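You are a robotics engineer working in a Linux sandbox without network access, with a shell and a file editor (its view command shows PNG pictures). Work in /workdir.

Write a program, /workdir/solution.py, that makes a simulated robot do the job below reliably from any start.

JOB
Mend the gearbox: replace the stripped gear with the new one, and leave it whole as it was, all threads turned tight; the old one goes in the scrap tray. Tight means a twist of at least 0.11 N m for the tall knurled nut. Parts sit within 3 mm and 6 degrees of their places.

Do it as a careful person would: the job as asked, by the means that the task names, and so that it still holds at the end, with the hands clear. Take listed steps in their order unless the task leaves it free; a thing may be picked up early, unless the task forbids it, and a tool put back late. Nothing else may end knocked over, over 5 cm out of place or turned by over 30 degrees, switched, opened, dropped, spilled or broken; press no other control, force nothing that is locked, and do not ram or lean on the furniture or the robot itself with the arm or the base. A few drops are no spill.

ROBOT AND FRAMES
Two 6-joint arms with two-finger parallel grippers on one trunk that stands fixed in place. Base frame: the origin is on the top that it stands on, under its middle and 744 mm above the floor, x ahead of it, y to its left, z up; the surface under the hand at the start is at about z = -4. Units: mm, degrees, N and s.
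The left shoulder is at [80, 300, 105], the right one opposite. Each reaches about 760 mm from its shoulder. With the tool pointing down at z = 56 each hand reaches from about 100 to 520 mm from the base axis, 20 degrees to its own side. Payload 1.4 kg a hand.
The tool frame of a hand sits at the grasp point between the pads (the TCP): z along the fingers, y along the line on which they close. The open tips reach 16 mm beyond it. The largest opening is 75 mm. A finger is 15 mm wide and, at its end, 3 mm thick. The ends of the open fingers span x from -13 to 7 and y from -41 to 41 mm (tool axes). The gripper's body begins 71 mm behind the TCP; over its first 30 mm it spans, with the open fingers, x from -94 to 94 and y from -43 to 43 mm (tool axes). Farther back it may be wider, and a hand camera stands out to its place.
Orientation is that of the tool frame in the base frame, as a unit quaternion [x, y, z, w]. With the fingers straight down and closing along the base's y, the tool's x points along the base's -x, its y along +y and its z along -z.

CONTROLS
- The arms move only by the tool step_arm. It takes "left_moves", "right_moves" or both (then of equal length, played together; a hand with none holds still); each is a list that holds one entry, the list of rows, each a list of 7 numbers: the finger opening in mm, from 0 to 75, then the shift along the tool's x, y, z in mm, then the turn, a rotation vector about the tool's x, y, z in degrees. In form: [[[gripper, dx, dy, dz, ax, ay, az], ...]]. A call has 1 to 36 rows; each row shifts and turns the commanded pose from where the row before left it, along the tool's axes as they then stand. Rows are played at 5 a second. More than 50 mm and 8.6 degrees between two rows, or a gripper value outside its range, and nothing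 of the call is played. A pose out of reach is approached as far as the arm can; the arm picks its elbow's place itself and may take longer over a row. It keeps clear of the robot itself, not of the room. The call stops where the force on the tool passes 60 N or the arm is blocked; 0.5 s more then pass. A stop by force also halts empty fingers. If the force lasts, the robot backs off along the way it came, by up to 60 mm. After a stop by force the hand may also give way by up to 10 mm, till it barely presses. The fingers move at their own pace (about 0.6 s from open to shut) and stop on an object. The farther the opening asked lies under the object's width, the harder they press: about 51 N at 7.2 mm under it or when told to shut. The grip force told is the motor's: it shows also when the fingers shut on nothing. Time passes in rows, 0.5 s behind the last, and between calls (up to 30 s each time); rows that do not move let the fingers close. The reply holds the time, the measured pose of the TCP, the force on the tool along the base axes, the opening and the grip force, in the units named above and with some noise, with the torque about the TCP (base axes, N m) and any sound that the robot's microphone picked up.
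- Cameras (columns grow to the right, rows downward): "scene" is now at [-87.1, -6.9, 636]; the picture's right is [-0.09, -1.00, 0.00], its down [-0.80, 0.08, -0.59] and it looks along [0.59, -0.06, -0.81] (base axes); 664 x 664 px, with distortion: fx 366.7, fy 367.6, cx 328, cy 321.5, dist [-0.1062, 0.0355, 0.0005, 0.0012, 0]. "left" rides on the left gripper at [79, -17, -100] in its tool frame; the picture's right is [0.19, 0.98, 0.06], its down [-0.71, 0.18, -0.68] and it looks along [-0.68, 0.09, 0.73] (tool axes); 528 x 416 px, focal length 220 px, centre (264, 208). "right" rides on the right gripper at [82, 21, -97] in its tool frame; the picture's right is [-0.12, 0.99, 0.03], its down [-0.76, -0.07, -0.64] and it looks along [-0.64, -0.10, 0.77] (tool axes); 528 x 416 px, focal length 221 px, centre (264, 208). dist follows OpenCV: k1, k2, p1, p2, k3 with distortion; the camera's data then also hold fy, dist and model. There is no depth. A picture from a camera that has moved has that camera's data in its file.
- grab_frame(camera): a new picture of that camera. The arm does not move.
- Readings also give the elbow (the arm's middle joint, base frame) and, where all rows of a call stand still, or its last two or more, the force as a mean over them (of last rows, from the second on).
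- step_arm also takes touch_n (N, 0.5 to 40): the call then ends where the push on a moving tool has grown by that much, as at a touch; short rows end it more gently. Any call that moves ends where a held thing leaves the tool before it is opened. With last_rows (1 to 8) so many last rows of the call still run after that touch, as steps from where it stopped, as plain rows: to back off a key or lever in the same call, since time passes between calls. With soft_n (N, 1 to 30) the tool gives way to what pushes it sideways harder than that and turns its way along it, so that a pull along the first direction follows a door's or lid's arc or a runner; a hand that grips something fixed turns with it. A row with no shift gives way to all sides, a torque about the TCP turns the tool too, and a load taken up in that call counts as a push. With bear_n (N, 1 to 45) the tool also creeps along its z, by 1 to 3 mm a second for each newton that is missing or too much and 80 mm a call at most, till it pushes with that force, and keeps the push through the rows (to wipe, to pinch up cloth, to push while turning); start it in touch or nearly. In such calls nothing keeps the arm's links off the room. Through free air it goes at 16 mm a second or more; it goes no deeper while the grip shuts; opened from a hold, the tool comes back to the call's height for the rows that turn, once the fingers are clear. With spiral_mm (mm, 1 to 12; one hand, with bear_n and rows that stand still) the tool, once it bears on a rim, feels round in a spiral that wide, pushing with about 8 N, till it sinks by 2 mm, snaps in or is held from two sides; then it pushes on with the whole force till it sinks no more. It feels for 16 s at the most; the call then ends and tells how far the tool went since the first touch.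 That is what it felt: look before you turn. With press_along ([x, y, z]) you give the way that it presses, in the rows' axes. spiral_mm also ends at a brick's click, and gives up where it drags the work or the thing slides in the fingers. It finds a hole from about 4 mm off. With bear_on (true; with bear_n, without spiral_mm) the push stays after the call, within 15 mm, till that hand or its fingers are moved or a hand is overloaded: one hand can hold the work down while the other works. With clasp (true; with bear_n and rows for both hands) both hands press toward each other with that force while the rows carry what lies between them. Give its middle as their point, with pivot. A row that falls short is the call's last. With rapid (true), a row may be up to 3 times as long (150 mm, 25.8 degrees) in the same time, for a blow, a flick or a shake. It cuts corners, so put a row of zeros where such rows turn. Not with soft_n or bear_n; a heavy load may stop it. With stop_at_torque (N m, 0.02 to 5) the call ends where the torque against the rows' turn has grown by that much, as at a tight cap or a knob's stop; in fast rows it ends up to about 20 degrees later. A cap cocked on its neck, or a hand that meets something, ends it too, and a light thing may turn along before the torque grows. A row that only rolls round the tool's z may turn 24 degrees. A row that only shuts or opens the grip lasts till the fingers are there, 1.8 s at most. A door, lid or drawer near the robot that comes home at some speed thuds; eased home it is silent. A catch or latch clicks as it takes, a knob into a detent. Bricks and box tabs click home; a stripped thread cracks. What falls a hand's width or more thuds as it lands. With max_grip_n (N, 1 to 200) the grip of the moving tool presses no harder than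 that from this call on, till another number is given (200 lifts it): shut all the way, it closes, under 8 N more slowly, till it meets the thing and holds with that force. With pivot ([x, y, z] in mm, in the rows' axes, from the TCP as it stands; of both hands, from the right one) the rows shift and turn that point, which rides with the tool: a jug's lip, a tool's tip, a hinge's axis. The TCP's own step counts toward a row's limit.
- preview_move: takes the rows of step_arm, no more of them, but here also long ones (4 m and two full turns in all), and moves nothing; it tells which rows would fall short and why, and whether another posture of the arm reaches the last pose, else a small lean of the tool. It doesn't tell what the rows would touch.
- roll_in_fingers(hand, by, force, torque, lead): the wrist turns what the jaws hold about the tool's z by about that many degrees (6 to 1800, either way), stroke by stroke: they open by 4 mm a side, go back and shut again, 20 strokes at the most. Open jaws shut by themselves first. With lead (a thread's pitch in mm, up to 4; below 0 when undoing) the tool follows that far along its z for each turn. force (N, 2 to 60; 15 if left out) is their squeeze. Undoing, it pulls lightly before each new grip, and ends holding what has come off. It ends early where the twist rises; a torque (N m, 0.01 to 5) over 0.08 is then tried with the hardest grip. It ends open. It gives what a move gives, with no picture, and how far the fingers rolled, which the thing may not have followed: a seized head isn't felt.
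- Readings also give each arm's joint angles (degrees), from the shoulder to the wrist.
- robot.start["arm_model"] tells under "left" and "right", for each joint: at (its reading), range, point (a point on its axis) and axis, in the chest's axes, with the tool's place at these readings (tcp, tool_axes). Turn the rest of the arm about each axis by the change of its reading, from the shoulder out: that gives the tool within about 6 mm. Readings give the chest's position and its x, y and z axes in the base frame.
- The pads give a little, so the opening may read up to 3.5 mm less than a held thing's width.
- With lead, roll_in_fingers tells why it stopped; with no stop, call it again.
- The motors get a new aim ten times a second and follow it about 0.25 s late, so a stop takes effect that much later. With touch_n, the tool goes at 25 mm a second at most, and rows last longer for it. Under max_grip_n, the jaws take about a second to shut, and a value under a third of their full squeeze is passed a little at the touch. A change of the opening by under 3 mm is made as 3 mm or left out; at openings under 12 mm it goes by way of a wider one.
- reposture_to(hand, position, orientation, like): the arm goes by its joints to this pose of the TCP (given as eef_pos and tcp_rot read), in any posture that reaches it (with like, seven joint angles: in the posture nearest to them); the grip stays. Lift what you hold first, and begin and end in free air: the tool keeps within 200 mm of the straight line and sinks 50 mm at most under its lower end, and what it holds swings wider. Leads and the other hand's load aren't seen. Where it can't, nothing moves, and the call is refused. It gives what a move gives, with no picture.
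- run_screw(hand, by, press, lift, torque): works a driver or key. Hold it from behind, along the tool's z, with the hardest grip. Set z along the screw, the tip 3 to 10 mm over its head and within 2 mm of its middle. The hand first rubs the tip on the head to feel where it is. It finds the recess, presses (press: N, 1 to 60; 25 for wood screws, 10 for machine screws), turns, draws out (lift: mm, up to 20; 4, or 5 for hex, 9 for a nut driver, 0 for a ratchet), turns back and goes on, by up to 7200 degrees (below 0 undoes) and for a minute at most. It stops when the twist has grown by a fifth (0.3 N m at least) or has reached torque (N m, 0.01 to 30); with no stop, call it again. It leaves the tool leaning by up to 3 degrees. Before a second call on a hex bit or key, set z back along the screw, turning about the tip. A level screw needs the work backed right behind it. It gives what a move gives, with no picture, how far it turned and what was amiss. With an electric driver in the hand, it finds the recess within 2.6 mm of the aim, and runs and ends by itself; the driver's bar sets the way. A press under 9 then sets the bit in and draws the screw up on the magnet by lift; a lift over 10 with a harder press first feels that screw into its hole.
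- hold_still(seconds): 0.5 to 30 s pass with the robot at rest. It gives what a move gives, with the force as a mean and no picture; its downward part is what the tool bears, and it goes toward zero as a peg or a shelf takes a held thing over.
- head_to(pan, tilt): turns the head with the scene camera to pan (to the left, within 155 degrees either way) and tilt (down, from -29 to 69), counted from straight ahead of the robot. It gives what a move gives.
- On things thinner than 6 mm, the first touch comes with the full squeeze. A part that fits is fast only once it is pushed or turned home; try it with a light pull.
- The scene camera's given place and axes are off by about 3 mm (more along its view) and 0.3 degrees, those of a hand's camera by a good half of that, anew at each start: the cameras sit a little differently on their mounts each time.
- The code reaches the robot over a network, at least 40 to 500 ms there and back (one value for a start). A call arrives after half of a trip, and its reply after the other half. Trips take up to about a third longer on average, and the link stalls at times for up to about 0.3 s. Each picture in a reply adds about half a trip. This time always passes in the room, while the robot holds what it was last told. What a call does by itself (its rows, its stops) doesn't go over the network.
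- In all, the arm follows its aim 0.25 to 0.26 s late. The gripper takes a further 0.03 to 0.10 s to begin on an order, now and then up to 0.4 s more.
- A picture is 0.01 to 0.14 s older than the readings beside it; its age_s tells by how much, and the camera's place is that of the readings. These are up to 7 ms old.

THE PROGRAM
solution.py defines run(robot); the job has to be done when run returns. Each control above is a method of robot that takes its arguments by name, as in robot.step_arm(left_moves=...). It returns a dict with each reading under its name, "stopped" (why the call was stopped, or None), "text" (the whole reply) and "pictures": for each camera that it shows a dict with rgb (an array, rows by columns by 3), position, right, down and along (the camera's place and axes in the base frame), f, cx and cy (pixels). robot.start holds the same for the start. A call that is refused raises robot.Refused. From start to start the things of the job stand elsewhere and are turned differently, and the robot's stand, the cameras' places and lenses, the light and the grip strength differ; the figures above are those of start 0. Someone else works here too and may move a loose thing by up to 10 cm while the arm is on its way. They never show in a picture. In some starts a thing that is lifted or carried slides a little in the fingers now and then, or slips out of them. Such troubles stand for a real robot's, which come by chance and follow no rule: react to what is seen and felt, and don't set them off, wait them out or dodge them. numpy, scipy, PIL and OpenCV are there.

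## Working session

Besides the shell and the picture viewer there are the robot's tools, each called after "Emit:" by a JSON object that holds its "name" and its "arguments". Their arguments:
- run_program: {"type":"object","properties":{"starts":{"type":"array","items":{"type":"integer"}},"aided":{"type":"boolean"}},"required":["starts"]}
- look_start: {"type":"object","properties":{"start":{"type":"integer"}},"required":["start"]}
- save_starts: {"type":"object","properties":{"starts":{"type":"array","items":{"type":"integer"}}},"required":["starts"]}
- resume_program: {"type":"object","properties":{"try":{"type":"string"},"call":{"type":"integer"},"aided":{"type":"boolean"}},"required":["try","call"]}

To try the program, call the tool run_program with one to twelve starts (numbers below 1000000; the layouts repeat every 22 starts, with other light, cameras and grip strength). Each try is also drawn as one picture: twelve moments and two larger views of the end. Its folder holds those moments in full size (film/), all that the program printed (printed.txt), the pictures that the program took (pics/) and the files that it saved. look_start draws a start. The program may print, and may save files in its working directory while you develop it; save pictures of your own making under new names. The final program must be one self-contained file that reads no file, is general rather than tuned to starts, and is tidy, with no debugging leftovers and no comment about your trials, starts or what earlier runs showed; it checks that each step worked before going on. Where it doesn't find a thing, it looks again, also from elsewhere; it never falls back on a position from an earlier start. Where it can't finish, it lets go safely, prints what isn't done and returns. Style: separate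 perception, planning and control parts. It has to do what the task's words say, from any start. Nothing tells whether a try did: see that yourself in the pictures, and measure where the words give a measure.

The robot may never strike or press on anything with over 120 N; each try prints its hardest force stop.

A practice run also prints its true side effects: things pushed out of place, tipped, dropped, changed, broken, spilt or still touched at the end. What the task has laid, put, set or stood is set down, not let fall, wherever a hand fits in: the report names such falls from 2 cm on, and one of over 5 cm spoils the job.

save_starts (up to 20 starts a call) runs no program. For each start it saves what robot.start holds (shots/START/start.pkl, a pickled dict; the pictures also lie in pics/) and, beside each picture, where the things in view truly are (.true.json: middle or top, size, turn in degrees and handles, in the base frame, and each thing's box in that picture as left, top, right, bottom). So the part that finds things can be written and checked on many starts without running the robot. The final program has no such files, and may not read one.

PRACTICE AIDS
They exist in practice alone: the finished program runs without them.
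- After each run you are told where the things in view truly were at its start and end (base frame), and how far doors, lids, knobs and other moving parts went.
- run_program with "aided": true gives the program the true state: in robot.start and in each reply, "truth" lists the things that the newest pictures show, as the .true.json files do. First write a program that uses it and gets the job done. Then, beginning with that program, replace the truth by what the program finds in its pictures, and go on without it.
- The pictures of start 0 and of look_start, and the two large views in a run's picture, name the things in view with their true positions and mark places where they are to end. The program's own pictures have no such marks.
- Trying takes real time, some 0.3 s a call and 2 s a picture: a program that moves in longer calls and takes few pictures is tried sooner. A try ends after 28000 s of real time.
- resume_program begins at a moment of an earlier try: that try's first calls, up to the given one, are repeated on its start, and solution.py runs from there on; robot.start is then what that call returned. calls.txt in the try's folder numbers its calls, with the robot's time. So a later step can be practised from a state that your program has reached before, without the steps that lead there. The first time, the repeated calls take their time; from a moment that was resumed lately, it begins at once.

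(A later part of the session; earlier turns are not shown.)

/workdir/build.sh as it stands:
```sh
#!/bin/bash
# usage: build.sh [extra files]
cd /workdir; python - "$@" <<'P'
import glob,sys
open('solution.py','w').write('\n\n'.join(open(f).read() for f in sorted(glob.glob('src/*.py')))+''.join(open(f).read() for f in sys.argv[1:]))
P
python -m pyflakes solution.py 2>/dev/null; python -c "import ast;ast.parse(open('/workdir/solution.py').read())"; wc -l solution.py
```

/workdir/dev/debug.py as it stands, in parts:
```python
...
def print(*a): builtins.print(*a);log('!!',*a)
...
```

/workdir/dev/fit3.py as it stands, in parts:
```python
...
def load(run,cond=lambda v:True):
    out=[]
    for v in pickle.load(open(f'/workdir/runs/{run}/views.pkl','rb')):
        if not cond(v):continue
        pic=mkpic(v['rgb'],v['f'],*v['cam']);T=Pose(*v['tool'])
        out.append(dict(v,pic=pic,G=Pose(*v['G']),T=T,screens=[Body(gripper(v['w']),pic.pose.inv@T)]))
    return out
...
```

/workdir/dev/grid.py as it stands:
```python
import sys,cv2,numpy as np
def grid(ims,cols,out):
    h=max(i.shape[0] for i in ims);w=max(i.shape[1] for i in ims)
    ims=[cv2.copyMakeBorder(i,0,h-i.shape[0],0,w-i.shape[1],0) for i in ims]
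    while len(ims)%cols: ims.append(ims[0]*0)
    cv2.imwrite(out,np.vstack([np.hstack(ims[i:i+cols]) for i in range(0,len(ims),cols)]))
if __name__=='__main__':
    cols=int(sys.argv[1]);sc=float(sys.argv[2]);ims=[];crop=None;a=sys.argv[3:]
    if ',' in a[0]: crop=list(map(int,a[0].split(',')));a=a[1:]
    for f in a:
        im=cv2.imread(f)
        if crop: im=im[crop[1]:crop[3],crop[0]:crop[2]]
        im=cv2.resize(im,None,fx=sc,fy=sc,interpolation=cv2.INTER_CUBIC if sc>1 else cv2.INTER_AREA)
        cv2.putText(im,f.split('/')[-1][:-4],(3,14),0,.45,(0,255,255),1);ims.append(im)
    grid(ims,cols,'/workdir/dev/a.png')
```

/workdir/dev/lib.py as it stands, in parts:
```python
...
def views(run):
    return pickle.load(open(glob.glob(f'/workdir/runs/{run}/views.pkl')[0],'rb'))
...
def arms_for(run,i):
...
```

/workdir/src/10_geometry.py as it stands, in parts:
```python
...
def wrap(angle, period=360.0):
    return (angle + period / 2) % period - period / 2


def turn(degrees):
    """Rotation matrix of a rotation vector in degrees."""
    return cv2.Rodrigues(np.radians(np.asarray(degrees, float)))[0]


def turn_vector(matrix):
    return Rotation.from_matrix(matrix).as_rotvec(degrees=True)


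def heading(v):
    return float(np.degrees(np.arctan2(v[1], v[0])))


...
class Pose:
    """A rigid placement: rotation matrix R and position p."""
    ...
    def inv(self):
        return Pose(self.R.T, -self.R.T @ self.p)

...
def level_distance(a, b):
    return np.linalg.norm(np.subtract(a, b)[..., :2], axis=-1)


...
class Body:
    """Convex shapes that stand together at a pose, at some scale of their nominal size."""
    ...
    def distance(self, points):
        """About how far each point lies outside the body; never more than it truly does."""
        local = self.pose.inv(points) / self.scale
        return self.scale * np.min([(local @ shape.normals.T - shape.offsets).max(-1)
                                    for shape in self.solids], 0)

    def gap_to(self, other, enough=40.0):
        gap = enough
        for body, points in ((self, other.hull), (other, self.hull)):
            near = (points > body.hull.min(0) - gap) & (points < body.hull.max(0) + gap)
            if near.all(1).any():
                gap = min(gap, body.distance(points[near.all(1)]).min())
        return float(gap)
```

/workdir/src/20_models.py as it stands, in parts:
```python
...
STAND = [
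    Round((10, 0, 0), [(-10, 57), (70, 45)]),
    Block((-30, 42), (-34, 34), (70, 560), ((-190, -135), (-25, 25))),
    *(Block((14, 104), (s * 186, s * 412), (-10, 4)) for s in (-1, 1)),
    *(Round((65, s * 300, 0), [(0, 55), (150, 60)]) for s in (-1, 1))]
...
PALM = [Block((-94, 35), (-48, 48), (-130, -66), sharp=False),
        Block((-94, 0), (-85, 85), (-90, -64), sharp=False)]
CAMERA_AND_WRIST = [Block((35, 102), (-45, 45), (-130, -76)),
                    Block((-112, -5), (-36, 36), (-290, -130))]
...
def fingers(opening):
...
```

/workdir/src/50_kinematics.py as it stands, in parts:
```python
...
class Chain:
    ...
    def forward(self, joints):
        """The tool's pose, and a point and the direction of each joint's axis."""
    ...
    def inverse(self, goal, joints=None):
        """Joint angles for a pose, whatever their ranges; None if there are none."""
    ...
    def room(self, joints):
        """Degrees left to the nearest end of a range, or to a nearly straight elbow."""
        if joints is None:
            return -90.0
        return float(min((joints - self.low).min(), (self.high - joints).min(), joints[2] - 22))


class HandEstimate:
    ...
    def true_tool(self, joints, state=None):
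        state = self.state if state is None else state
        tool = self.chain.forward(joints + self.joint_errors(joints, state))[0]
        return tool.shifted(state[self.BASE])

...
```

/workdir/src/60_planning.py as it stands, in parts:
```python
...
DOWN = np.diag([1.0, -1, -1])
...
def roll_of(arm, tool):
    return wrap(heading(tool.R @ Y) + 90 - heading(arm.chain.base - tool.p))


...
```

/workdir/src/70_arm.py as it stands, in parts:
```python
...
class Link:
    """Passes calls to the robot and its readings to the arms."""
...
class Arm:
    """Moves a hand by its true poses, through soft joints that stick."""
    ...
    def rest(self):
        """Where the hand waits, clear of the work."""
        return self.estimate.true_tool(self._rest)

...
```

```bash
cd /workdir && cat src/10_geometry.py src/30_vision.py src/40_survey.py
```

```text
from functools import cached_property, lru_cache

import cv2
import numpy as np
from scipy import ndimage
from scipy.spatial.transform import Rotation

# =====================================================================================
# Geometry
# =====================================================================================

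X, Y, Z = np.eye(3)


def unit(v):
    v = np.asarray(v, float)
    return v / np.maximum(np.linalg.norm(v, axis=-1, keepdims=True), 1e-12)


def wrap(angle, period=360.0):
    return (angle + period / 2) % period - period / 2


def turn(degrees):
    """Rotation matrix of a rotation vector in degrees."""
    return cv2.Rodrigues(np.radians(np.asarray(degrees, float)))[0]


def turn_vector(matrix):
    return Rotation.from_matrix(matrix).as_rotvec(degrees=True)


def heading(v):
    return float(np.degrees(np.arctan2(v[1], v[0])))


def level(degrees):
    """Horizontal unit vector of that heading."""
    return np.array([np.cos(np.radians(degrees)), np.sin(np.radians(degrees)), 0.0])


def angle_between(a, b):
    return float(np.degrees(np.arccos(np.clip(unit(a) @ unit(b), -1, 1))))


def swing(a, b):
    """Smallest rotation that takes direction a to direction b."""
    axis = np.cross(a, b)
    if np.linalg.norm(axis) < 1e-9:
        axis = np.cross(a, X if abs(unit(a)[0]) < 0.9 else Y)
    return turn(unit(axis) * angle_between(a, b))


class Pose:
    """A rigid placement: rotation matrix R and position p."""

    def __init__(self, R=None, p=(0, 0, 0)):
        self.R = np.eye(3) if R is None else np.asarray(R, float)
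        self.p = np.array(p, float)

    def __matmul__(self, other):
        return Pose(self.R @ other.R, self.R @ other.p + self.p)

    def __call__(self, points):
        return np.asarray(points, float) @ self.R.T + self.p

    @property
    def inv(self):
        return Pose(self.R.T, -self.R.T @ self.p)

    def shifted(self, shift):
        return Pose(self.R, self.p + shift)

    def nudged(self, change):
        """Shifted by change[:3] and turned in place by change[3:], in the outer axes."""
        return Pose(turn(change[3:]) @ self.R, self.p + change[:3])

    def change_to(self, other):
        return np.r_[other.p - self.p, turn_vector(other.R @ self.R.T)]


def upright(place, yaw=0.0):
    return Pose(turn(Z * yaw), place)


def tilt_of(pose):
    return angle_between(pose.R @ Z, Z)


def level_distance(a, b):
    return np.linalg.norm(np.subtract(a, b)[..., :2], axis=-1)


def about(pivot, motion):
    """The rigid motion that turns by motion[3:] about the pivot and shifts by motion[:3]."""
    R = turn(motion[3:])
    return Pose(R, pivot + motion[:3] - R @ pivot)


def along_lines(starts, ends, spacing):
    """Points spread along straight lines, and the lines' directions there."""
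    points, tangents = [np.zeros((0, 3))], [np.zeros((0, 3))]
    for a, b in zip(starts, ends):
        count = max(int(np.linalg.norm(b - a) / spacing + 0.37), 1)
        points.append(a + (np.arange(count)[:, None] + 0.5) / count * (b - a))
        tangents.append(np.tile(unit(b - a), (count, 1)))
    return np.vstack(points), np.vstack(tangents)


class Wire:
    """A closed line through some corners: it shows as an edge, and hides nothing."""

    normals = None

    def __init__(self, corners, spacing=3.0):
        corners = np.array(corners, float)
        self.points, self.tangents = along_lines(corners, np.roll(corners, -1, 0), spacing)

    def edges(self, eye):
        return self.points, self.tangents


def ring(centre, radius, count=14):
    return Wire([np.array(centre) + level(360 * k / count) * radius / np.cos(np.pi / count)
                 for k in range(count)])


def rectangle(half_x, half_y, height):
    return Wire([(x * half_x, y * half_y, height) for x, y in ((1, 1), (-1, 1), (-1, -1), (1, -1))])


class Block:
    """A box along its frame's axes, or one that tapers to other xs, ys at its upper z.

    Only a sharp shape offers its edges for fitting; only a solid one hides what is behind it."""

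    def __init__(self, xs, ys, zs, upper=None, sharp=True, solid=True, spacing=3.0):
        spans = np.sort(np.array([(xs, ys), upper or (xs, ys)], float))
        corners = np.array([[[(spans[k, 0, i], spans[k, 1, j], zs[k]) for k in (0, 1)]
                             for j in (0, 1)] for i in (0, 1)])
        normals, offsets, lines = [], [], []
        for axis in range(3):
            faces = np.moveaxis(corners, axis, 0).reshape(2, 4, 3)
            for sign, face in zip((-1, 1), faces):
                normal = unit(np.cross(face[1] - face[0], face[2] - face[0]))
                normals.append(normal * np.sign(normal[axis]) * sign)
                offsets.append(normals[-1] @ face[0])
            lines.append(faces)
        self.normals, self.offsets = np.array(normals) if solid else None, np.array(offsets)
        starts, ends = np.concatenate(lines, 1)
        self.points, self.tangents = along_lines(starts if sharp else [], ends, spacing)
        self.hull = np.vstack([corners.reshape(8, 3), along_lines(starts, ends, 10)[0]])

    def edges(self, eye):
        return self.points, self.tangents


class Round:
    """A convex turned solid: a profile of (height, radius) about an axis through a point."""

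    def __init__(self, centre, profile, axis=2, rings=None, spacing=2.0, sharp=True):
        self.centre = np.array(centre, float)
        self.axis, self.u, self.v = np.roll(np.eye(3), -axis, 0)
        self.profile = np.array(profile, float)
        self.spacing, self.sharp = spacing, sharp
        spokes = self._spokes(np.arange(16) * np.pi / 8)
        normals = [[-self.axis, self.axis]]
        offsets = [[-self.profile[0, 0], self.profile[-1, 0]]]
        for (h0, r0), (h1, r1) in zip(self.profile, self.profile[1:]):
            out, up = unit([h1 - h0, r0 - r1])
            normals.append(spokes * out + self.axis * up)
            offsets.append([0.98 * r0 * out + h0 * up] * 16)
        self.normals = np.vstack(normals)
        self.offsets = np.concatenate(offsets) + self.normals @ self.centre
        self.hull = np.vstack([self.centre + self.axis * h + spokes * r for h, r in self.profile])
        points, tangents = [np.zeros((0, 3))], [np.zeros((0, 3))]
        rings = self.profile[[0, -1]] if rings is None else rings
        for height, radius in rings if sharp else ():
            count = max(int(2 * np.pi * radius / spacing), 10)
            spokes = self._spokes(np.arange(count) * 2 * np.pi / count)
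            points.append(self.centre + self.axis * height + spokes * radius)
            tangents.append(np.cross(self.axis, spokes))
        self.points, self.tangents = np.vstack(points), np.vstack(tangents)

    def _spokes(self, angles):
        return np.outer(np.cos(angles), self.u) + np.outer(np.sin(angles), self.v)

    def edges(self, eye):
        """The rings, and the outline as seen from the eye."""
        points, tangents = [self.points], [self.tangents]
        eye = eye - self.centre
        towards = np.arctan2(eye @ self.v, eye @ self.u)
        away = np.hypot(eye @ self.u, eye @ self.v) + 1e-9
        for (h0, r0), (h1, r1) in zip(self.profile, self.profile[1:]) if self.sharp else ():
            count = int((h1 - h0) / self.spacing + 0.37)
            share = (np.arange(count)[:, None] + 0.5) / max(count, 1)
            cosine = (r0 + (eye @ self.axis - h0) * (r1 - r0) / (h1 - h0)) / away
            spread = np.arccos(np.clip(cosine, -1, 1))
            for spoke in self._spokes([towards - spread, towards + spread]) * (abs(cosine) < 1):
                a, b = self.axis * h0 + spoke * r0, self.axis * h1 + spoke * r1
                points.append(self.centre + a + share * (b - a))
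                tangents.append(np.tile(unit(b - a), (count, 1)))
        return np.vstack(points), np.vstack(tangents)


class Body:
    """Convex shapes that stand together at a pose, at some scale of their nominal size."""

    def __init__(self, shapes, pose=None, scale=1.0):
        self.shapes, self.pose, self.scale = shapes, pose or Pose(), scale
        self.solids = [shape for shape in shapes if shape.normals is not None]

    def at(self, pose):
        return Body(self.shapes, pose, self.scale)

    def edges(self, eye):
        """Points on the edges, and the edges' directions there."""
        eye = self.pose.inv(eye) / self.scale
        points, tangents = zip(*(shape.edges(eye) for shape in self.shapes))
        return self.pose(np.vstack(points) * self.scale), np.vstack(tangents) @ self.pose.R.T

    def entry(self, eyes, points, margin=0.0):
        """Share of each way from eye to point before it meets the body, grown by the margin."""
        eyes = self.pose.inv(eyes).reshape(-1, 3) / self.scale
        rays = self.pose.inv(points) / self.scale - eyes
        share = np.ones(len(rays))
        for shape in self.solids:
            rate = shape.normals @ rays.T + 1e-12
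            reach = (shape.offsets[:, None] + margin - shape.normals @ eyes.T) / rate
            enter = np.where(rate < 0, reach, 0).max(0)
            leave = np.where(rate > 0, reach, 1).min(0)
            share = np.where(enter < np.minimum(leave, share), enter, share)
        return share

    def hides(self, eye, points, margin=-0.03):
        return self.entry(eye, points, margin) < 1

    @cached_property
    def hull(self):
        """Points all over the body's corners and edges."""
        return self.pose(np.vstack([shape.hull for shape in self.solids]) * self.scale)

    def distance(self, points):
        """About how far each point lies outside the body; never more than it truly does."""
        local = self.pose.inv(points) / self.scale
        return self.scale * np.min([(local @ shape.normals.T - shape.offsets).max(-1)
                                    for shape in self.solids], 0)

    def gap_to(self, other, enough=40.0):
        gap = enough
        for body, points in ((self, other.hull), (other, self.hull)):
            near = (points > body.hull.min(0) - gap) & (points < body.hull.max(0) + gap)
            if near.all(1).any():
                gap = min(gap, body.distance(points[near.all(1)]).min())
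        return float(gap)
# =====================================================================================
# Perception: cameras and edges
# =====================================================================================


class Picture:
    """A picture with its lens and the pose of its camera."""

    def __init__(self, data):
        self.rgb = np.ascontiguousarray(data["rgb"], np.uint8)
        self.tone = np.sqrt(self.rgb.astype(np.float32) + 8) * 20
        self.size = np.array(self.rgb.shape[1::-1])
        self.focal = np.array([data["f"], data.get("fy", data["f"])], float)
        self.centre = np.array([data["cx"], data["cy"]], float) - 0.5
        self.dist = np.array(data.get("dist", np.zeros(5)), float)
        axes = np.array([data["right"], data["down"], data["along"]], float).T
        self.pose = Pose(Rotation.from_matrix(axes).as_matrix(), data["position"])
        self.hands = []  # bodies of the robot that may be in the way
        self._edge_maps = None

    def project(self, points, pose=None):
        pose = pose or self.pose
        local = (np.asarray(points, float) - pose.p) @ pose.R
        xy = local[..., :2] / np.maximum(local[..., 2:], 1e-3)
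        if self.dist.any():
            k1, k2, p1, p2, k3 = self.dist
            x, y = np.moveaxis(np.clip(xy, -3, 3), -1, 0)
            r2 = x * x + y * y
            gain = 1 + r2 * (k1 + r2 * (k2 + r2 * k3))
            xy = np.stack([x * gain + 2 * p1 * x * y + p2 * (r2 + 2 * x * x),
                           y * gain + 2 * p2 * x * y + p1 * (r2 + 2 * y * y)], -1)
        return xy * self.focal + self.centre

    def rays(self, pixels):
        xy = (np.asarray(pixels, float).reshape(-1, 2) - self.centre) / self.focal
        if self.dist.any():
            xy = cv2.undistortPoints(xy[:, None], np.eye(3), self.dist)[:, 0]
        return unit(np.c_[xy, np.ones(len(xy))] @ self.pose.R.T)

    def on_level(self, pixels, height):
        """Where the pixels' rays meet the level plane at that height."""
        rays = self.rays(pixels)
        return self.pose.p + rays * (height - self.pose.p[2]) / np.minimum(rays[:, 2:], -1e-3)

    def shows(self, pixels, border=4):
        return ((pixels >= border) & (pixels <= self.size - 1 - border)).all(-1)

    def sample(self, pixels, image=None):
        """Values of an image of this size (the tone by default) at any array of pixels."""
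        image = self.tone if image is None else image
        flat = np.clip(pixels, -1e4, 1e4).astype(np.float32).reshape(-1, 2)
        grid = np.resize(flat, (len(flat) // 1024 + 1, 1024, 2))
        values = cv2.remap(image, grid, None, cv2.INTER_LINEAR, borderMode=cv2.BORDER_REPLICATE)
        tail = image.shape[2:]
        return values.reshape(-1, *tail)[:len(flat)].reshape(pixels.shape[:-1] + tail)

    def edge_distance(self, pixels, across):
        """Pixels from each place to the nearest edge that faces the given way."""
        if self._edge_maps is None:
            self._edge_maps = self._map_edges()
        facing = np.round(np.arctan2(across[..., 1], across[..., 0]) * 12 / np.pi).astype(int) % 12
        at = np.clip(np.round(pixels), 0, self.size - 1).astype(int)
        return self._edge_maps[facing, at[..., 1], at[..., 0]]

    def _map_edges(self):
        smooth = cv2.GaussianBlur(self.tone, (0, 0), 0.7)
        dx, dy = cv2.Sobel(smooth, cv2.CV_32F, 1, 0), cv2.Sobel(smooth, cv2.CV_32F, 0, 1)
        edges = cv2.Canny(dx.astype(np.int16), dy.astype(np.int16), 22, 45, L2gradient=True) > 0
        facing = np.degrees(np.arctan2(2 * (dx * dy).sum(2), (dx * dx - dy * dy).sum(2))) / 2
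        maps = np.array([
            cv2.distanceTransform(np.uint8(~edges | (np.abs(wrap(facing - 15 * k, 180)) > 18)),
                                  cv2.DIST_L2, 3) for k in range(12)])
        maps[:, [0, -1]] = maps[:, :, [0, -1]] = 6
        return np.minimum(maps, 99)


class Outline:
    """The visible edges of some bodies in a picture, and where the picture has them."""

    STEP = 0.5

    def __init__(self, picture, bodies, screens=(), margin=1.5):
        self.picture = picture
        eye = picture.pose.p
        points, tangents = map(np.vstack, zip(*(body.edges(eye) for body in bodies)))
        index = np.flatnonzero(picture.shows(picture.project(points)))
        for body in bodies:
            index = index[~body.hides(eye, points[index])]
        for body in screens:
            index = index[~body.hides(eye, points[index], margin)]
        self.index, self.points = index, points[index]
        self.pixels = picture.project(self.points)
        self.along = unit(picture.project(self.points + 0.1 * tangents[index]) - self.pixels)
        self.across = self.along[:, ::-1] * [1, -1]
        self.found = self.pixels
        self.weight = np.zeros(len(index))

    def __len__(self):
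        return len(self.index)

    def strength(self, reach):
        """Offsets across the edges, and how strong an edge of that direction lies at each."""
        offsets = np.arange(-reach - 1, reach + 1.01, self.STEP)
        line = self.pixels[:, None] + offsets[:, None] * self.across[:, None]
        lanes = [self.picture.sample(line + side * self.along[:, None]) for side in (-1, 0, 1)]
        tone = sum(lanes) / 3
        rise = np.linalg.norm(tone[:, 2:] - tone[:, :-2], axis=2)
        drift = np.linalg.norm(lanes[2] - lanes[0], axis=2)[:, 1:-1] / 2
        return offsets[1:-1], rise, rise > 1.5 * drift

    def match(self, reach):
        """Find the likeliest edge within reach (pixels) of each point."""
        if not len(self):
            return self
        offsets, rise, aligned = self.strength(reach)
        before, here, after = rise[:, :-2], rise[:, 1:-1], rise[:, 2:]
        strongest_near = ndimage.maximum_filter1d(rise, 9, axis=1)[:, 1:-1]
        peak = (here >= before) & (here > after) & (here > 6) & aligned[:, 1:-1]
        peak &= here > 0.35 * strongest_near
        merit = peak * here / (here + 25) * np.exp(-(offsets[1:-1] / reach) ** 2)
        best = np.arange(len(self)), merit.argmax(1)
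        curve = np.minimum(before[best] - 2 * here[best] + after[best], -1e-6)
        fine = np.clip(0.5 * (before[best] - after[best]) / curve, -1, 1) * self.STEP
        self.found = self.pixels + (offsets[1:-1][best[1]] + fine)[:, None] * self.across
        self.weight = peak[best] * here[best] / (here[best] + 15)
        return self

    def misfit(self, pixels):
        """How far across its edge each of these pixels lies from what was found."""
        return ((pixels - self.found) * self.across).sum(-1)

    def agreement(self, within=0.8):
        """Share of the points that lie on an edge of the picture."""
        good = (self.weight > 0) & (np.abs(self.misfit(self.pixels)) < within)
        return float(good.mean()) if len(self) else 0.0


def seek(outline, pivot, spread, count):
    """Random search for the small rigid motion that lays an outline on the picture's edges.

    The motion is a shift and a turn about the pivot; spread times a unit normal vector is a
    likely one."""
    picture, rng = outline.picture, np.random.default_rng(len(outline))
    pick = rng.permutation(len(outline))[:220]
    arms, across = outline.points[pick] - pivot, outline.across[pick]

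    def pixels(draws):
        motion = draws @ spread.T
        turns = Rotation.from_rotvec(motion[:, 3:], degrees=True).as_matrix()
        return picture.project(arms @ turns.transpose(0, 2, 1) + pivot + motion[:, None, :3])

    size = spread.shape[1]
    slopes = (pixels(np.eye(size) * 0.01) - outline.pixels[pick]).reshape(size, -1) * 100
    power, ways = np.linalg.eigh(slopes @ slopes.T / len(pick))
    draws = rng.normal(size=(count * 2, size))
    draws[0] = 0
    blur = np.clip(np.sqrt(power[-1]) / 3, 2, 8)
    while True:
        score = np.mean(1 / (1 + (picture.edge_distance(pixels(draws), across) / blur) ** 2), 1)
        best = draws[np.argsort(0.002 * (draws ** 2).sum(1) - score)[:count // 30]]
        if blur < 1.3:
            return spread @ best[0]
        blur *= 0.78
        jitter = ways / np.sqrt(4 + 2 * np.maximum(power, 0) / blur ** 2)
        draws = np.repeat(best, 20, 0)
        draws = np.vstack([best, draws + rng.normal(size=draws.shape) @ jitter.T])


def solve_step(outline, pixels_of, values, prior_pull, prior_weight, softness):
    """One robust Gauss-Newton step on matched edges; also returns the edges' information."""
    misfit = outline.misfit(pixels_of(values))
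    slopes = np.array([(outline.misfit(pixels_of(values + 0.01 * way)) - misfit) * 100
                       for way in np.eye(len(values))]).T
    weight = outline.weight / (1 + (misfit / softness) ** 2) ** 2 / max(softness, 0.7) ** 2
    information = slopes.T @ (weight[:, None] * slopes)
    step = np.linalg.solve(information + prior_weight, prior_pull - slopes.T @ (weight * misfit))
    return values + step, information


def fit_motion(picture, outline_at, pivot, spread, start=None, reaches=(3, 2.5, 2, 1.5)):
    """Refine the rigid motion of an outline about a pivot; outline_at(motion) draws it afresh.

    Returns the motion, the last outline and the motion's covariance."""
    size = spread.shape[1]
    draw = np.zeros(size) if start is None else np.linalg.lstsq(spread, start, rcond=None)[0]
    information = np.zeros((size, size))
    for reach in reaches:
        outline = outline_at(about(pivot, spread @ draw)).match(reach)
        if len(outline) < 6:
            break
        rest = about(pivot, spread @ draw).inv(outline.points)
        for _ in range(3):
            draw, information = solve_step(
                outline, lambda d: picture.project(about(pivot, spread @ d)(rest)),
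                draw, -draw, np.eye(size), 0.45 * reach)
    covariance = spread @ np.linalg.inv(information + np.eye(size)) @ spread.T
    return spread @ draw, outline_at(about(pivot, spread @ draw)).match(1.5), covariance


def locate(picture, outline_at, pivot, spread, count=900, slack=1.0):
    """Search for an outline's motion, then refine it; returns what fit_motion does.

    With more slack the result leans less on the guess."""
    outline = outline_at(Pose())
    start = seek(outline, pivot, spread, count) if count and len(outline) >= 12 else None
    return fit_motion(picture, outline_at, pivot, spread * slack, start)


def scan(picture, body, attitudes, pivot, places_for, blur, keep):
    """The few poses, well apart, at which a body's edges fall nearest to the picture's.

    Each attitude is tried with the body's pivot at each of places_for(attitude)."""
    found = []
    for attitude in attitudes:
        places = places_for(attitude)
        tiles = np.floor(picture.project(places) / (0.4 * picture.focal)) @ [1, 1000]
        for tile in np.unique(tiles):
            group = places[tiles == tile]
            middle = group.mean(0)
            outline = Outline(picture, [body.at(Pose(attitude, middle - attitude @ pivot))])
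            if len(outline) < 20:
                continue
            pick = np.linspace(0, len(outline) - 1, min(len(outline) // 2, 90)).astype(int)
            pixels = picture.project(group[:, None] + (outline.points[pick] - middle))
            away = picture.edge_distance(pixels, outline.across[pick])
            score = np.mean(1 / (1 + (away / blur) ** 2), 1)
            found += [(score[k], group[k], attitude) for k in np.argsort(-score)[:6]]
    chosen = []
    for _, place, attitude in sorted(found, key=lambda entry: -entry[0]):
        if sum(np.linalg.norm(place - other) < 18 for other, _ in chosen) < 3 and not any(
                attitude is other and np.linalg.norm(place - at) < 18 for at, other in chosen):
            chosen.append((place, attitude))
        if len(chosen) == keep:
            break
    return [Pose(attitude, place - attitude @ pivot) for place, attitude in chosen]
# =====================================================================================
# Perception: the bench as the head's camera sees it
# =====================================================================================

ROUGH_TABLE, ROUGH_SCALE = -5.0, 0.96  # first guesses, which the hands' cameras correct
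WORK_X, WORK_Y = (-150, 680), (-560, 560)


def table_grid(step, height, xs=WORK_X, ys=WORK_Y):
    x, y = np.mgrid[xs[0]:xs[1]:step, ys[0]:ys[1]:step]
    return np.dstack([x, y, np.full(x.shape, height)])


def bare_table(picture):
    """The wide smooth patches of the colour that most of the top before the robot has."""
    logs = np.log(cv2.GaussianBlur(picture.rgb.astype(np.float32), (0, 0), 1.2) + 3)
    chroma = logs[..., :2] - logs[..., 2:]
    pixels = picture.project(table_grid(6, ROUGH_TABLE, (-20, 380), (-230, 230)))
    samples = picture.sample(pixels[picture.shows(pixels)], chroma)
    usual = np.median(samples, 0)
    for _ in range(4):
        away = np.linalg.norm(samples - usual, axis=1)
        usual = samples[away <= np.median(away)].mean(0)
    smooth = np.hypot(*np.gradient(logs, axis=(0, 1))).max(2) < 0.035
    patches = ndimage.label(ndimage.binary_opening(
        smooth & (np.linalg.norm(chroma - usual, axis=2) < 0.25), np.ones((5, 5))))[0]
    wide = (patches > 0) & (np.bincount(patches.ravel())[patches] > 2500)
    return np.uint8(ndimage.binary_dilation(wide, iterations=2))


def find_gearbox(picture):
    """The pose and the scale of the closed gearbox, or None."""
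    def whole(pose):
        seats = [(LID, (0, 0, RIM))] + [(NUT, (x, 0, RIM + EAR)) for x in (-STUD_X, STUD_X)]
        return [Body(FRAME, pose, ROUGH_SCALE)] + [
            Body(shapes, pose @ Pose(p=np.multiply(seat, ROUGH_SCALE)), ROUGH_SCALE)
            for shapes, seat in seats]

    pivot = np.array([-58, 15, BOARD_TOP]) * ROUGH_SCALE
    places = table_grid(7, ROUGH_TABLE + pivot[2], (60, 540), (-400, 400))
    pixels = picture.project(places)
    covered = picture.shows(pixels) & (picture.sample(pixels, bare_table(picture)) == 0)
    places = places[ndimage.uniform_filter(np.float32(covered), 11) > 0.45]
    attitudes = [turn(Z * yaw) for yaw in range(0, 360, 6)]
    best = 0.55, None
    for guess in scan(picture, whole(Pose())[0], attitudes, pivot, lambda _: places, 3, 12):
        centre = guess(pivot)
        spread = np.diag([6, 6, 0, 0.2, 0.2, 4])
        spread[:3, 2] = 0.04 * (centre - picture.pose.p)
        motion, outline, _ = locate(
            picture, lambda moved: Outline(picture, whole(moved @ guess)), centre, spread)
        if outline.agreement() > best[0]:
            best = outline.agreement(), about(centre, motion) @ guess
    if best[1] is None:
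        return None
    eye, pose = picture.pose.p, best[1]
    stretch = (eye[2] - ROUGH_TABLE) / (eye[2] - pose.p[2])
    return upright(eye + (pose.p - eye) * stretch, heading(pose.R @ X)), ROUGH_SCALE * stretch


def find_tray(picture, table):
    """The red tray as a body, or None."""
    places = table_grid(2, table + 0.6 * TRAY_RIM)
    pixels = picture.project(places)
    rgb = picture.sample(pixels, cv2.GaussianBlur(picture.rgb.astype(np.float32), (0, 0), 0.7))
    red = picture.shows(pixels) & (rgb[..., 0] > np.maximum(1.75 * rgb[..., 1], rgb[..., 2]) + 8)
    red = cv2.morphologyEx(np.uint8(red), cv2.MORPH_OPEN, np.ones((3, 3)))
    for contour in cv2.findContours(red, cv2.RETR_EXTERNAL, cv2.CHAIN_APPROX_NONE)[0]:
        rim = places[contour[:, 0, 1], contour[:, 0, 0], :2].astype(np.float32)
        centre, size, yaw = cv2.minAreaRect(rim)
        if 75 < min(size) < 125 and 105 < max(size) < 165:
            return Body(tray_shapes(*size), upright((*centre, table), yaw))
    return None


class FloorPlan:
    """Where the table is seen to be bare, and where things stand that aren't accounted for."""

    STEP = 3

    def __init__(self, picture, table, known):
        self.places = table_grid(self.STEP, table)
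        pixels = picture.project(self.places)
        shown = picture.shows(pixels)
        bare = shown & (picture.sample(pixels, bare_table(picture)) > 0)
        odd = shown & ~bare
        for body in known:
            odd[odd] = ~body.hides(picture.pose.p, self.places[odd], 6)
        self._patches = ndimage.label(ndimage.binary_opening(odd, np.ones((4, 4))))[0]
        self._areas = np.bincount(self._patches.ravel()) * self.STEP ** 2
        self._colours = picture.sample(pixels, picture.rgb)
        strange = (self._patches > 0) & (self._areas[self._patches] > 5000)
        self._bare_round = ndimage.distance_transform_edt(bare) * self.STEP
        self._from_strange = self.STEP * (ndimage.distance_transform_edt(~strange)
                                          - ndimage.distance_transform_edt(strange))

    def _read(self, table, points):
        cells = (np.asarray(points)[..., :2] - [WORK_X[0], WORK_Y[0]]) / self.STEP
        cells = np.clip(np.round(cells), 0, np.subtract(table.shape, 1)).astype(int)
        return table[cells[..., 0], cells[..., 1]]

    def bare_round(self, points):
        """Radius of the bare patch under each point."""
        return self._read(self._bare_round, points)

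    def from_strange(self, points):
        """Level distance from each point to the nearest large odd patch; below zero within one."""
        return self._read(self._from_strange, points)

    def specks(self, part):
        """Middles of the odd patches that may be this part, the likeliest first."""
        footprint = np.prod(np.ptp(part.body(Pose()).hull[:, :2], axis=0) + 6)
        found = []
        for label in np.flatnonzero((self._areas > footprint / 6) & (self._areas < footprint * 5)):
            patch = self._patches == label
            border = ndimage.binary_dilation(patch, iterations=3) & ~patch
            merit = (part.has_colour(np.median(self._colours[patch], 0))
                     + 2 * np.mean(self._bare_round[border] > 0)
                     - abs(np.log(self._areas[label] / footprint)))
            found.append((merit, self.places[patch].mean(0)))
        return [middle for _, middle in sorted(found, key=lambda entry: -entry[0])]
```

```bash
cd /workdir/runs && ls 014_start24 014_start24/film | head -40; cd ../dev; cat > t1.py <<'E'
from lib import *
for run,n in (('014_start24',279),('014_start30',194),('014_start32',203)):
    H=pickle.load(open(f'/workdir/runs/{run}/hist.pkl','rb'))
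    V=views(run);i=max(k for k,v in enumerate(V) if v['n']<=n)
    arms=arms_for(run,i)
    for h in H[n-3:n]:
        print(run,h[0],h[1])
        for a,(q,t,w,_) in zip(arms,h[2]):
            T=a.chain.forward(q)[0]
            print('   ',a.side,q,'read',T.p,'roll',round(roll_of(a,T)),'true',a.estimate.true_tool(q).p,'rest',a.rest.p)
E
python t1.py
```

```text
014_start24:
calls.txt
film
film.png
hist.pkl
log.txt
pics
printed.txt
solution.py
views.pkl

014_start24/film:
00_0s.png
01_20s.png
02_49s.png
03_72s.png
04_99s.png
05_125s.png
06_170s.png
07_211s.png
08_264s.png
09_333s.png
10_439s.png
11_517s.png
014_start24 277 _let_go stripped gear
    left [  68.14   57.28   36.28   77.83   96.96 -104.89] read [ 317.7 -175.    62.7] roll -112 true [ 331.1  -155.41   49.29] rest [374.43 302.91 150.36]
    right [ 0.56 26.74 73.66 81.78 90.67  0.23] read [ 397.5 -298.7  117. ] roll 0 true [ 397.82 -298.88  115.25] rest [ 377.81 -299.08  165.25]
014_start24 278 confirm stripped gear
    left [  68.14   57.28   36.28   77.83   96.96 -104.89] read [ 317.7 -175.    62.7] roll -112 true [ 331.1  -155.41   49.29] rest [374.43 302.91 150.36]
    right [ 0.56 26.74 73.66 81.78 90.67  0.23] read [ 397.5 -298.7  117. ] roll 0 true [ 397.82 -298.88  115.25] rest [ 377.81 -299.08  165.25]
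014_start24 279 find new gear
    left [  69.02   44.59   41.19   74.02   99.04 -104.42] read [ 315.5 -175.8  157.3] roll -112 true [ 329.95 -158.1   140.61] rest [374.43 302.91 150.36]
    right [ 0.56 26.74 73.66 81.78 90.67  0.23] read [ 397.5 -298.7  117. ] roll 0 true [ 397.82 -298.88  115.25] rest [ 377.81 -299.08  165.25]
014_start30 192 take stripped gear
    left [ 69.78  23.6   91.17  71.8  105.77 -63.38] read [251.5  20.8  79.3] roll -79 true [242.48  20.33  77.23] rest [368.34 293.74 164.16]
    right [11.86 26.23 73.38 82.92 89.82 11.86] read [ 385.7 -221.8  122.1] roll -13 true [ 386.01 -221.64  120.37] rest [ 366.   -221.54  170.37]
014_start30 193 take stripped gear
    left [ 69.86  23.05  85.39  78.29 105.88 -63.23] read [251.6  19.9 108.2] roll -79 true [242.68  19.2  106.09] rest [368.34 293.74 164.16]
    right [11.86 26.23 73.38 82.92 89.82 11.86] read [ 385.7 -221.8  122.1] roll -13 true [ 386.01 -221.64  120.37] rest [ 366.   -221.54  170.37]
014_start30 194 scrap stripped gear
    left [  73.86   54.54   40.98   79.66  106.71 -105.11] read [ 288.2 -169.7   75.2] roll -114 true [ 281.36 -169.97   70.68] rest [368.34 293.74 164.16]
    right [11.86 26.23 73.38 82.92 89.82 11.86] read [ 385.7 -221.8  122.1] roll -13 true [ 386.01 -221.64  120.37] rest [ 366.   -221.54  170.37]
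014_start32 201 look_round 
    left [116.24 -23.73 129.83  74.12  92.04 -51.24] read [ 35.4 159.1  97.7] roll -68 true [ 25.35 163.25  91.51] rest [372.89 297.58 153.05]
    right [ 0.38 26.66 73.63 81.99 89.87  0.49] read [ 396.6 -296.9  118. ] roll -1 true [ 396.92 -296.66  116.25] rest [ 376.82 -296.76  166.26]
014_start32 202 look_round 
    left [116.24 -23.73 129.83  74.12  92.04 -51.24] read [ 35.4 159.1  97.7] roll -68 true [ 25.35 163.25  91.51] rest [372.89 297.58 153.05]
    right [ 0.38 26.66 73.63 81.99 89.87  0.49] read [ 396.6 -296.9  118. ] roll -1 true [ 396.92 -296.66  116.25] rest [ 376.82 -296.76  166.26]
014_start32 203 look_round 
    left [116.7  -22.89 134.01  69.05  91.94 -50.78] read [ 33.1 158.1  77.1] roll -67 true [ 23.13 162.39  70.92] rest [372.89 297.58 153.05]
    right [ 0.38 26.66 73.63 81.99 89.87  0.49] read [ 396.6 -296.9  118. ] roll -1 true [ 396.92 -296.66  116.25] rest [ 376.82 -296.76  166.26]
```

```bash
cd /workdir && cat > dev/exp5.py <<'E'


import pickle,re
def run(robot):
    link=Link(robot);rng=np.random.default_rng(int(abs(robot.start['left_eef_pos'][0])*10));out=[]
    while len(out)<700:
        arm=link.arms[len(out)%2];s=1 if arm.side=='left' else -1
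        p=np.array([rng.uniform(-60,260),s*rng.uniform(-60,300),0.])
        if not 110<level_distance(p,arm.chain.base): continue
        if level_distance(p,arm.chain.base)>230 and np.linalg.norm(p)>190: continue
        if np.linalg.norm(p)<70: continue
        R=turn(Z*(heading(arm.chain.base-p)+rng.uniform(-115,115)))@DOWN@turn(Y*rng.choice([0,0,-12,12,-24,24]))
        qs=[arm.chain.inverse(Pose(R,p+Z*z)) for z in (130,0)]
        if min(arm.chain.room(q) for q in qs)<1: continue
        # come in from a safe spot, level, so that the shortfall gives a boundary pose
        z=rng.uniform(5,130)
        safe=Pose(R,np.array([280,s*130,z]));safe=Pose(turn(Z*wrap(heading(arm.chain.base-safe.p)-heading(arm.chain.base-p)))@R,safe.p)
        q1=arm.chain.inverse(safe);q2=arm.chain.inverse(Pose(R,p+Z*z))
        if min(arm.chain.room(q1),arm.chain.room(q2))<1: continue
        path=list(np.linspace(arm.joints,q1,4)[1:])+list(np.linspace(q1,q2,34)[1:])
        poses=[arm.command]+[arm.chain.forward(q)[0] for q in path]
        rows=[[75.,*map(float,(a.inv@b).p),*map(float,turn_vector((a.inv@b).R))] for a,b in zip(poses,poses[1:])]
        r=robot.preview_move(**{arm.side+'_moves':[rows]})
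        out.append((arm.side,path,r['text']))
        if len(out)<12: print(r['text'],[k for k in r])
    pickle.dump((out,{k:v for k,v in robot.start.items()}),open('pv.pkl','wb'))
    print(robot.hold_still(seconds=.5)['clock'])
E
./build.sh dev/exp5.py
```

```text
2140 solution.py
```

Emit:
{"name": "run_program", "arguments": {"starts": [32], "aided": true}}

```text
start 32: the program ran to its end; ended at 181 s after 702 calls; force stops 0; side effects: none; picture: runs/015_start32/film.png
truly, at the start (base frame, mm): new gear middle [17.0, 136.0, 9.0], turned 69.0 degrees; gearbox lid middle [252.0, 134.0, 76.0], turned -85.0 degrees; tall knurled nut middle [248.0, 178.0, 79.0], turned -85.0 degrees; tall knurled nut middle [255.0, 89.0, 80.0], turned 108.0 degrees; scrap top [326.0, -26.0, 2.0], turned -100.0 degrees; gearbox leaflet middle [575.0, 90.0, 136.0], turned -87.0 degrees; scrap tray middle [326.0, -26.0, 12.0], turned -100.0 degrees
truly, at the end (base frame, mm): new gear middle [17.0, 136.0, 9.0], turned 69.0 degrees; gearbox lid middle [252.0, 134.0, 76.0], turned -85.0 degrees; tall knurled nut middle [248.0, 178.0, 79.0], turned -85.0 degrees; tall knurled nut middle [255.0, 89.0, 80.0], turned 108.0 degrees; scrap top [326.0, -26.0, 2.0], turned -100.0 degrees; gearbox leaflet middle [575.0, 90.0, 136.0], turned -87.0 degrees; scrap tray middle [326.0, -26.0, 12.0], turned -100.0 degrees
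every row is in reach ['stopped', 'text', 'every row is in reach', 'truth', 'pictures']
every row is in reach ['stopped', 'text', 'every row is in reach', 'truth', 'pictures']
every row is in reach ['stopped', 'text', 'every row is in reach', 'truth', 'pictures']
right hand would fall short: row 35, 36 (row 35: the arm would meet the robot's body; short by 4.0 mm and 1.0 degrees; no clear posture reaches the last pose from here; it does with the tool turned by [-5.0, 14.0, 0.0] degrees about the base axes) ['stopped', 'text', 'right hand would fall short', 'truth', 'pictures']
every row is in reach ['stopped', 'text', 'every row is in reach', 'truth', 'pictures']
right hand would fall short: row 32, 33, 34, 35, 36 (row 32: the arm would meet the robot's body; short by 6.0 mm and 1.0 degrees; another posture of the arm reaches the last pose) ['stopped', 'text', 'right hand would fall short', 'truth', 'pictures']
left hand would fall short: row 25, 26, 27, 28, 29, 30, 31, 32, 33, 34, 35, 36 (row 25: the arm would meet the robot's body; short by 11.0 mm and 3.0 degrees; no clear posture reaches the last pose from here; it does with the tool turned by [5.0, -14.0, 0.0] degrees about the base axes) ['stopped', 'text', 'left hand would fall short', 'truth', 'pictures']
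right hand would fall short: row 28, 29, 30, 31, 32, 33, 34, 35, 36 (row 28: the arm would meet the robot's body; short by 7.0 mm and 2.0 degrees; no clear posture reaches the last pose from here) ['stopped', 'text', 'right hand would fall short', 'truth', 'pictures']
every row is in reach ['stopped', 'text', 'every row is in reach', 'truth', 'pictures']
every row is in reach ['stopped', 'text', 'every row is in reach', 'truth', 'pictures']
every row is in reach ['stopped', 'text', 'every row is in reach', 'truth', 'pictures']
180.7
```

```bash
cd /workdir/dev; cat > t2.py <<'E'
from lib import *
import re
out,st=pickle.load(open('/workdir/runs/015_start32/pv.pkl','rb'))
arms={s:Arm(None,s,st) for s in('left','right')}
B=[];OK=[]
from collections import Counter
C=Counter()
for side,path,text in out:
    m=re.search(r'\(row (\d+): ([^;]*); short by ([\d.]+) mm',text)
    a=arms[side]
    if not m: OK.append((side,path[-1]));continue
    C[m[2]]+=1
    if 'body' not in m[2]: continue
    k=int(m[1])-1;sh=float(m[3])
    if k<4: continue
    d=np.linalg.norm(a.chain.forward(path[k])[0].p-a.chain.forward(path[k-1])[0].p)
    B.append((side,path[k]-(path[k]-path[k-1])*sh/d))
print(C,len(OK))
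pickle.dump((B,OK),open('bound.pkl','wb'))
def terms(side,q):
    a=arms[side];tool,pts,_=a.chain.forward(q)
    tips,hand=Body(fingers(75),tool),Body(PALM+CAMERA_AND_WRIST,tool)
    sh,el,wr=pts[1:4];ua,fa=np.linspace(sh,el,12),np.linspace(el,wr,12)
    S=[Body([s]) for s in STAND];i=5 if side=='left' else 4
    return [np.linalg.norm(hand.hull-ua[:,None],axis=2).min()-40,Body(STAND).distance(fa).min()-40,*[hand.gap_to(S[k],99) for k in(0,1,i)],*[tips.gap_to(S[k],99) for k in(0,1,i)]],tool
rows=[]
for side,q in B:
    t,tool=terms(side,q);rows.append((int(np.argmin(t)),min(t),side,np.array(t),tool.p,roll_of(arms[side],tool)))
np.set_printoptions(precision=0)
rows.sort(key=lambda r:r[:2])
for r in rows[::4]: print(r[0],'%.0f'%r[1],*r[2:5],'%.0f'%r[5])
m=np.array([min(terms(*o)[0]) for o in OK]);print(np.percentile(m,[0,1,5,10,25]))
E
python t2.py
```

```text
Counter({"the arm would meet the robot's body": 219}) 481
0 -26 right [-26. 101.  99.  69. -17.  99.  85.  34.] [ 117. -177.  105.] -8
0 -9 right [ -9. 123.  99.  99.  -1.  99.  99.  58.] [ 188. -248.   73.] 8
0 18 right [18. 67. 75. 61. 18. 80. 69. 36.] [ 171. -170.   16.] 108
2 -11 left [147.  60. -11.  -3.  99.  27.  29.  99.] [180.  30.  15.] -79
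3 -36 left [107.  12.  29. -36.  99.  30.  20.  99.] [124.  51.  87.] -96
3 -32 left [174.  16.  30. -32.  99.  -5. -13.  99.] [ 41. -55.  66.] 81
3 -30 right [ 72.  31.  99. -30.  52.  52.   3.  58.] [ -11. -123.  113.] -57
3 -30 left [ 94.  20.  34. -30.  76.  23.  22.  99.] [96. 76. 67.] -73
3 -30 left [114.  22.  -0. -30.  99.  21.  25.  99.] [147.  49.  49.] -100
3 -29 right [ 77.  71.  99. -29.  93.  35. -13.  99.] [ 64. -37. 119.] 12
3 -28 right [ 64.  58.  93. -28.  50.  15. -15.  99.] [ 26. -81.  99.] -40
3 -28 left [ 79.  75.  99. -28.  99.  43.  -7.  99.] [ 77.  27. 127.] -31
3 -27 left [ 39.  71.  64. -27.  46.  38.  -7.  99.] [ 54. 108. 101.] 11
3 -26 left [ 35.  10.  -8. -26.  26.  19.  16.  70.] [ 83. 126.  17.] -47
3 -25 left [ 24.  48.  82. -25.  12.  32.  12.  95.] [ 37. 103.  89.] 19
3 -24 left [ 59.  81.  67. -24.  62.  11. -11.  99.] [55. 69. 94.] 20
3 -23 right [ 60.  75.  56. -23.  59.   9.  -7.  99.] [ 78. -78.  62.] 2
3 -22 left [ 92.  87.  41. -22.  74.   7.   6.  99.] [120.  37.  47.] -39
3 -22 right [ 41.  70.  26. -22.  38.  -1.  -8.  99.] [ 74. -94.  32.] -11
3 -21 right [ 66.  74.  61. -21.  56.  37.   5.  99.] [106. -72.  99.] 39
3 -21 right [144.  72.  21. -21.  99.  -5.  -4.  99.] [120.  13.  27.] 54
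3 -20 right [ 86.  76.  -4. -20.  90.  -5.  -1.  99.] [130. -50.  23.] 39
3 -20 right [129.  78.  40. -20.  99.  -7.  -7.  99.] [73. 45. 71.] 23
3 -19 left [ 50.  83.  18. -19.  34.   6.   1.  99.] [110.  63.  18.] -23
3 -19 left [110.  45.  22. -19.  90.  24.  13.  99.] [121.  65.  53.] -70
3 -18 right [ 27.  43.  15. -18.  22.   1.  -2.  63.] [  37. -119.   21.] -41
3 -17 right [ 17.  61.  16. -17.  19.  -3.  -7.  97.] [ 66. -82.  21.] -29
3 -16 right [ 69.  88.   5. -16.  79.  -9.  -4.  99.] [ 88. -74.  29.] -9
3 -16 right [147.  98.  10. -16.  99.  59.  45.  99.] [128.  52.  27.] -50
3 -15 right [ 84.  61.  47. -15.  69.  13.  12.  99.] [ 76. -56.  46.] 46
3 -14 left [ 77.  39.  11. -14.  63.  -6.  -7.  84.] [78. 76. 22.] 53
3 -13 right [ 72.  91.  22. -13.  61.  -7.  -8.  99.] [ 88. -53.  28.] -31
3 -13 left [ 80.  74.  99. -13.  62.  40.   9.  99.] [ 88.  61. 108.] -42
3 -12 right [ 76.  33.  -6. -12.  70.  19.  19.  65.] [131. -95.  12.] 86
3 -12 left [ 79.  45.  16. -12.  70.  24.  27.  64.] [95. 85. 22.] -55
3 -11 right [ 73.  90.  48. -11.  62.  -2.  -7.  99.] [ 77. -57.  54.] -37
3 -11 right [ 97.  48.  13. -11.  74.  23.  26.  99.] [102. -77.  19.] 62
3 -10 left [ 67.  17.  23. -10.  65.  30.  18.  66.] [132.  92.  78.] -107
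3 -9 left [56. 38. 34. -9. 47. 15. 13. 67.] [58. 99. 30.] -51
3 -7 right [102.  47.  -6.  -7.  99.  17.  22.  99.] [152. -63.   8.] 105
3 -7 left [60. 43. 27. -7. 55. 19. 19. 51.] [ 99. 100.  33.] -83
3 -2 right [79. 74. 18. -2. 79. 17. 24. 65.] [104. -80.  12.] 94
3 11 left [18. 67. 60. 11. 12. 43. 22. 18.] [ 71. 145.  66.] -83
4 -50 left [-35. 105.  99.  99. -50.  99.  99.  31.] [178. 221.  72.] 18
4 -33 right [-24.  94.  99.  99. -33.  99.  99.  58.] [ 206. -255.   40.] -14
4 -21 left [ -8.  74.  49.  57. -21.  72.  56.  43.] [148. 188.  24.] -37
4 -18 right [ -3.  76.  49.  55. -18.  83.  63.  42.] [ 133. -165.   21.] 36
4 -15 right [-12.  61.  99.  99. -15.  99.  99.   4.] [ 193. -266.   11.] 105
4 -12 left [  0. 118.  99.  27. -12.  66.  47.  68.] [ 97. 131. 105.] -3
4 -8 right [-5. 58. 36. 12. -8. 40. 34. 80.] [  77. -116.   25.] 21
4 -4 left [-3. 83. 79. 60. -4. 96. 72. 75.] [146. 166.  24.] 3
4 -2 left [ 6. 79. 99. 99. -2. 99. 99. 77.] [223. 275.  12.] 1
4 5 left [16. 79. 67. 28.  5. 57. 30. 16.] [ 95. 152.  73.] -99
5 -13 right [ 96.  61.  -2. -12.  82. -13.  -8.  99.] [101. -17.  23.] -39
6 -7 left [108. 102.  67.  -5.  99.   2.  -7.  99.] [58. 46. 87.] 62
[-46. -28. -20. -14.  -1.]
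```

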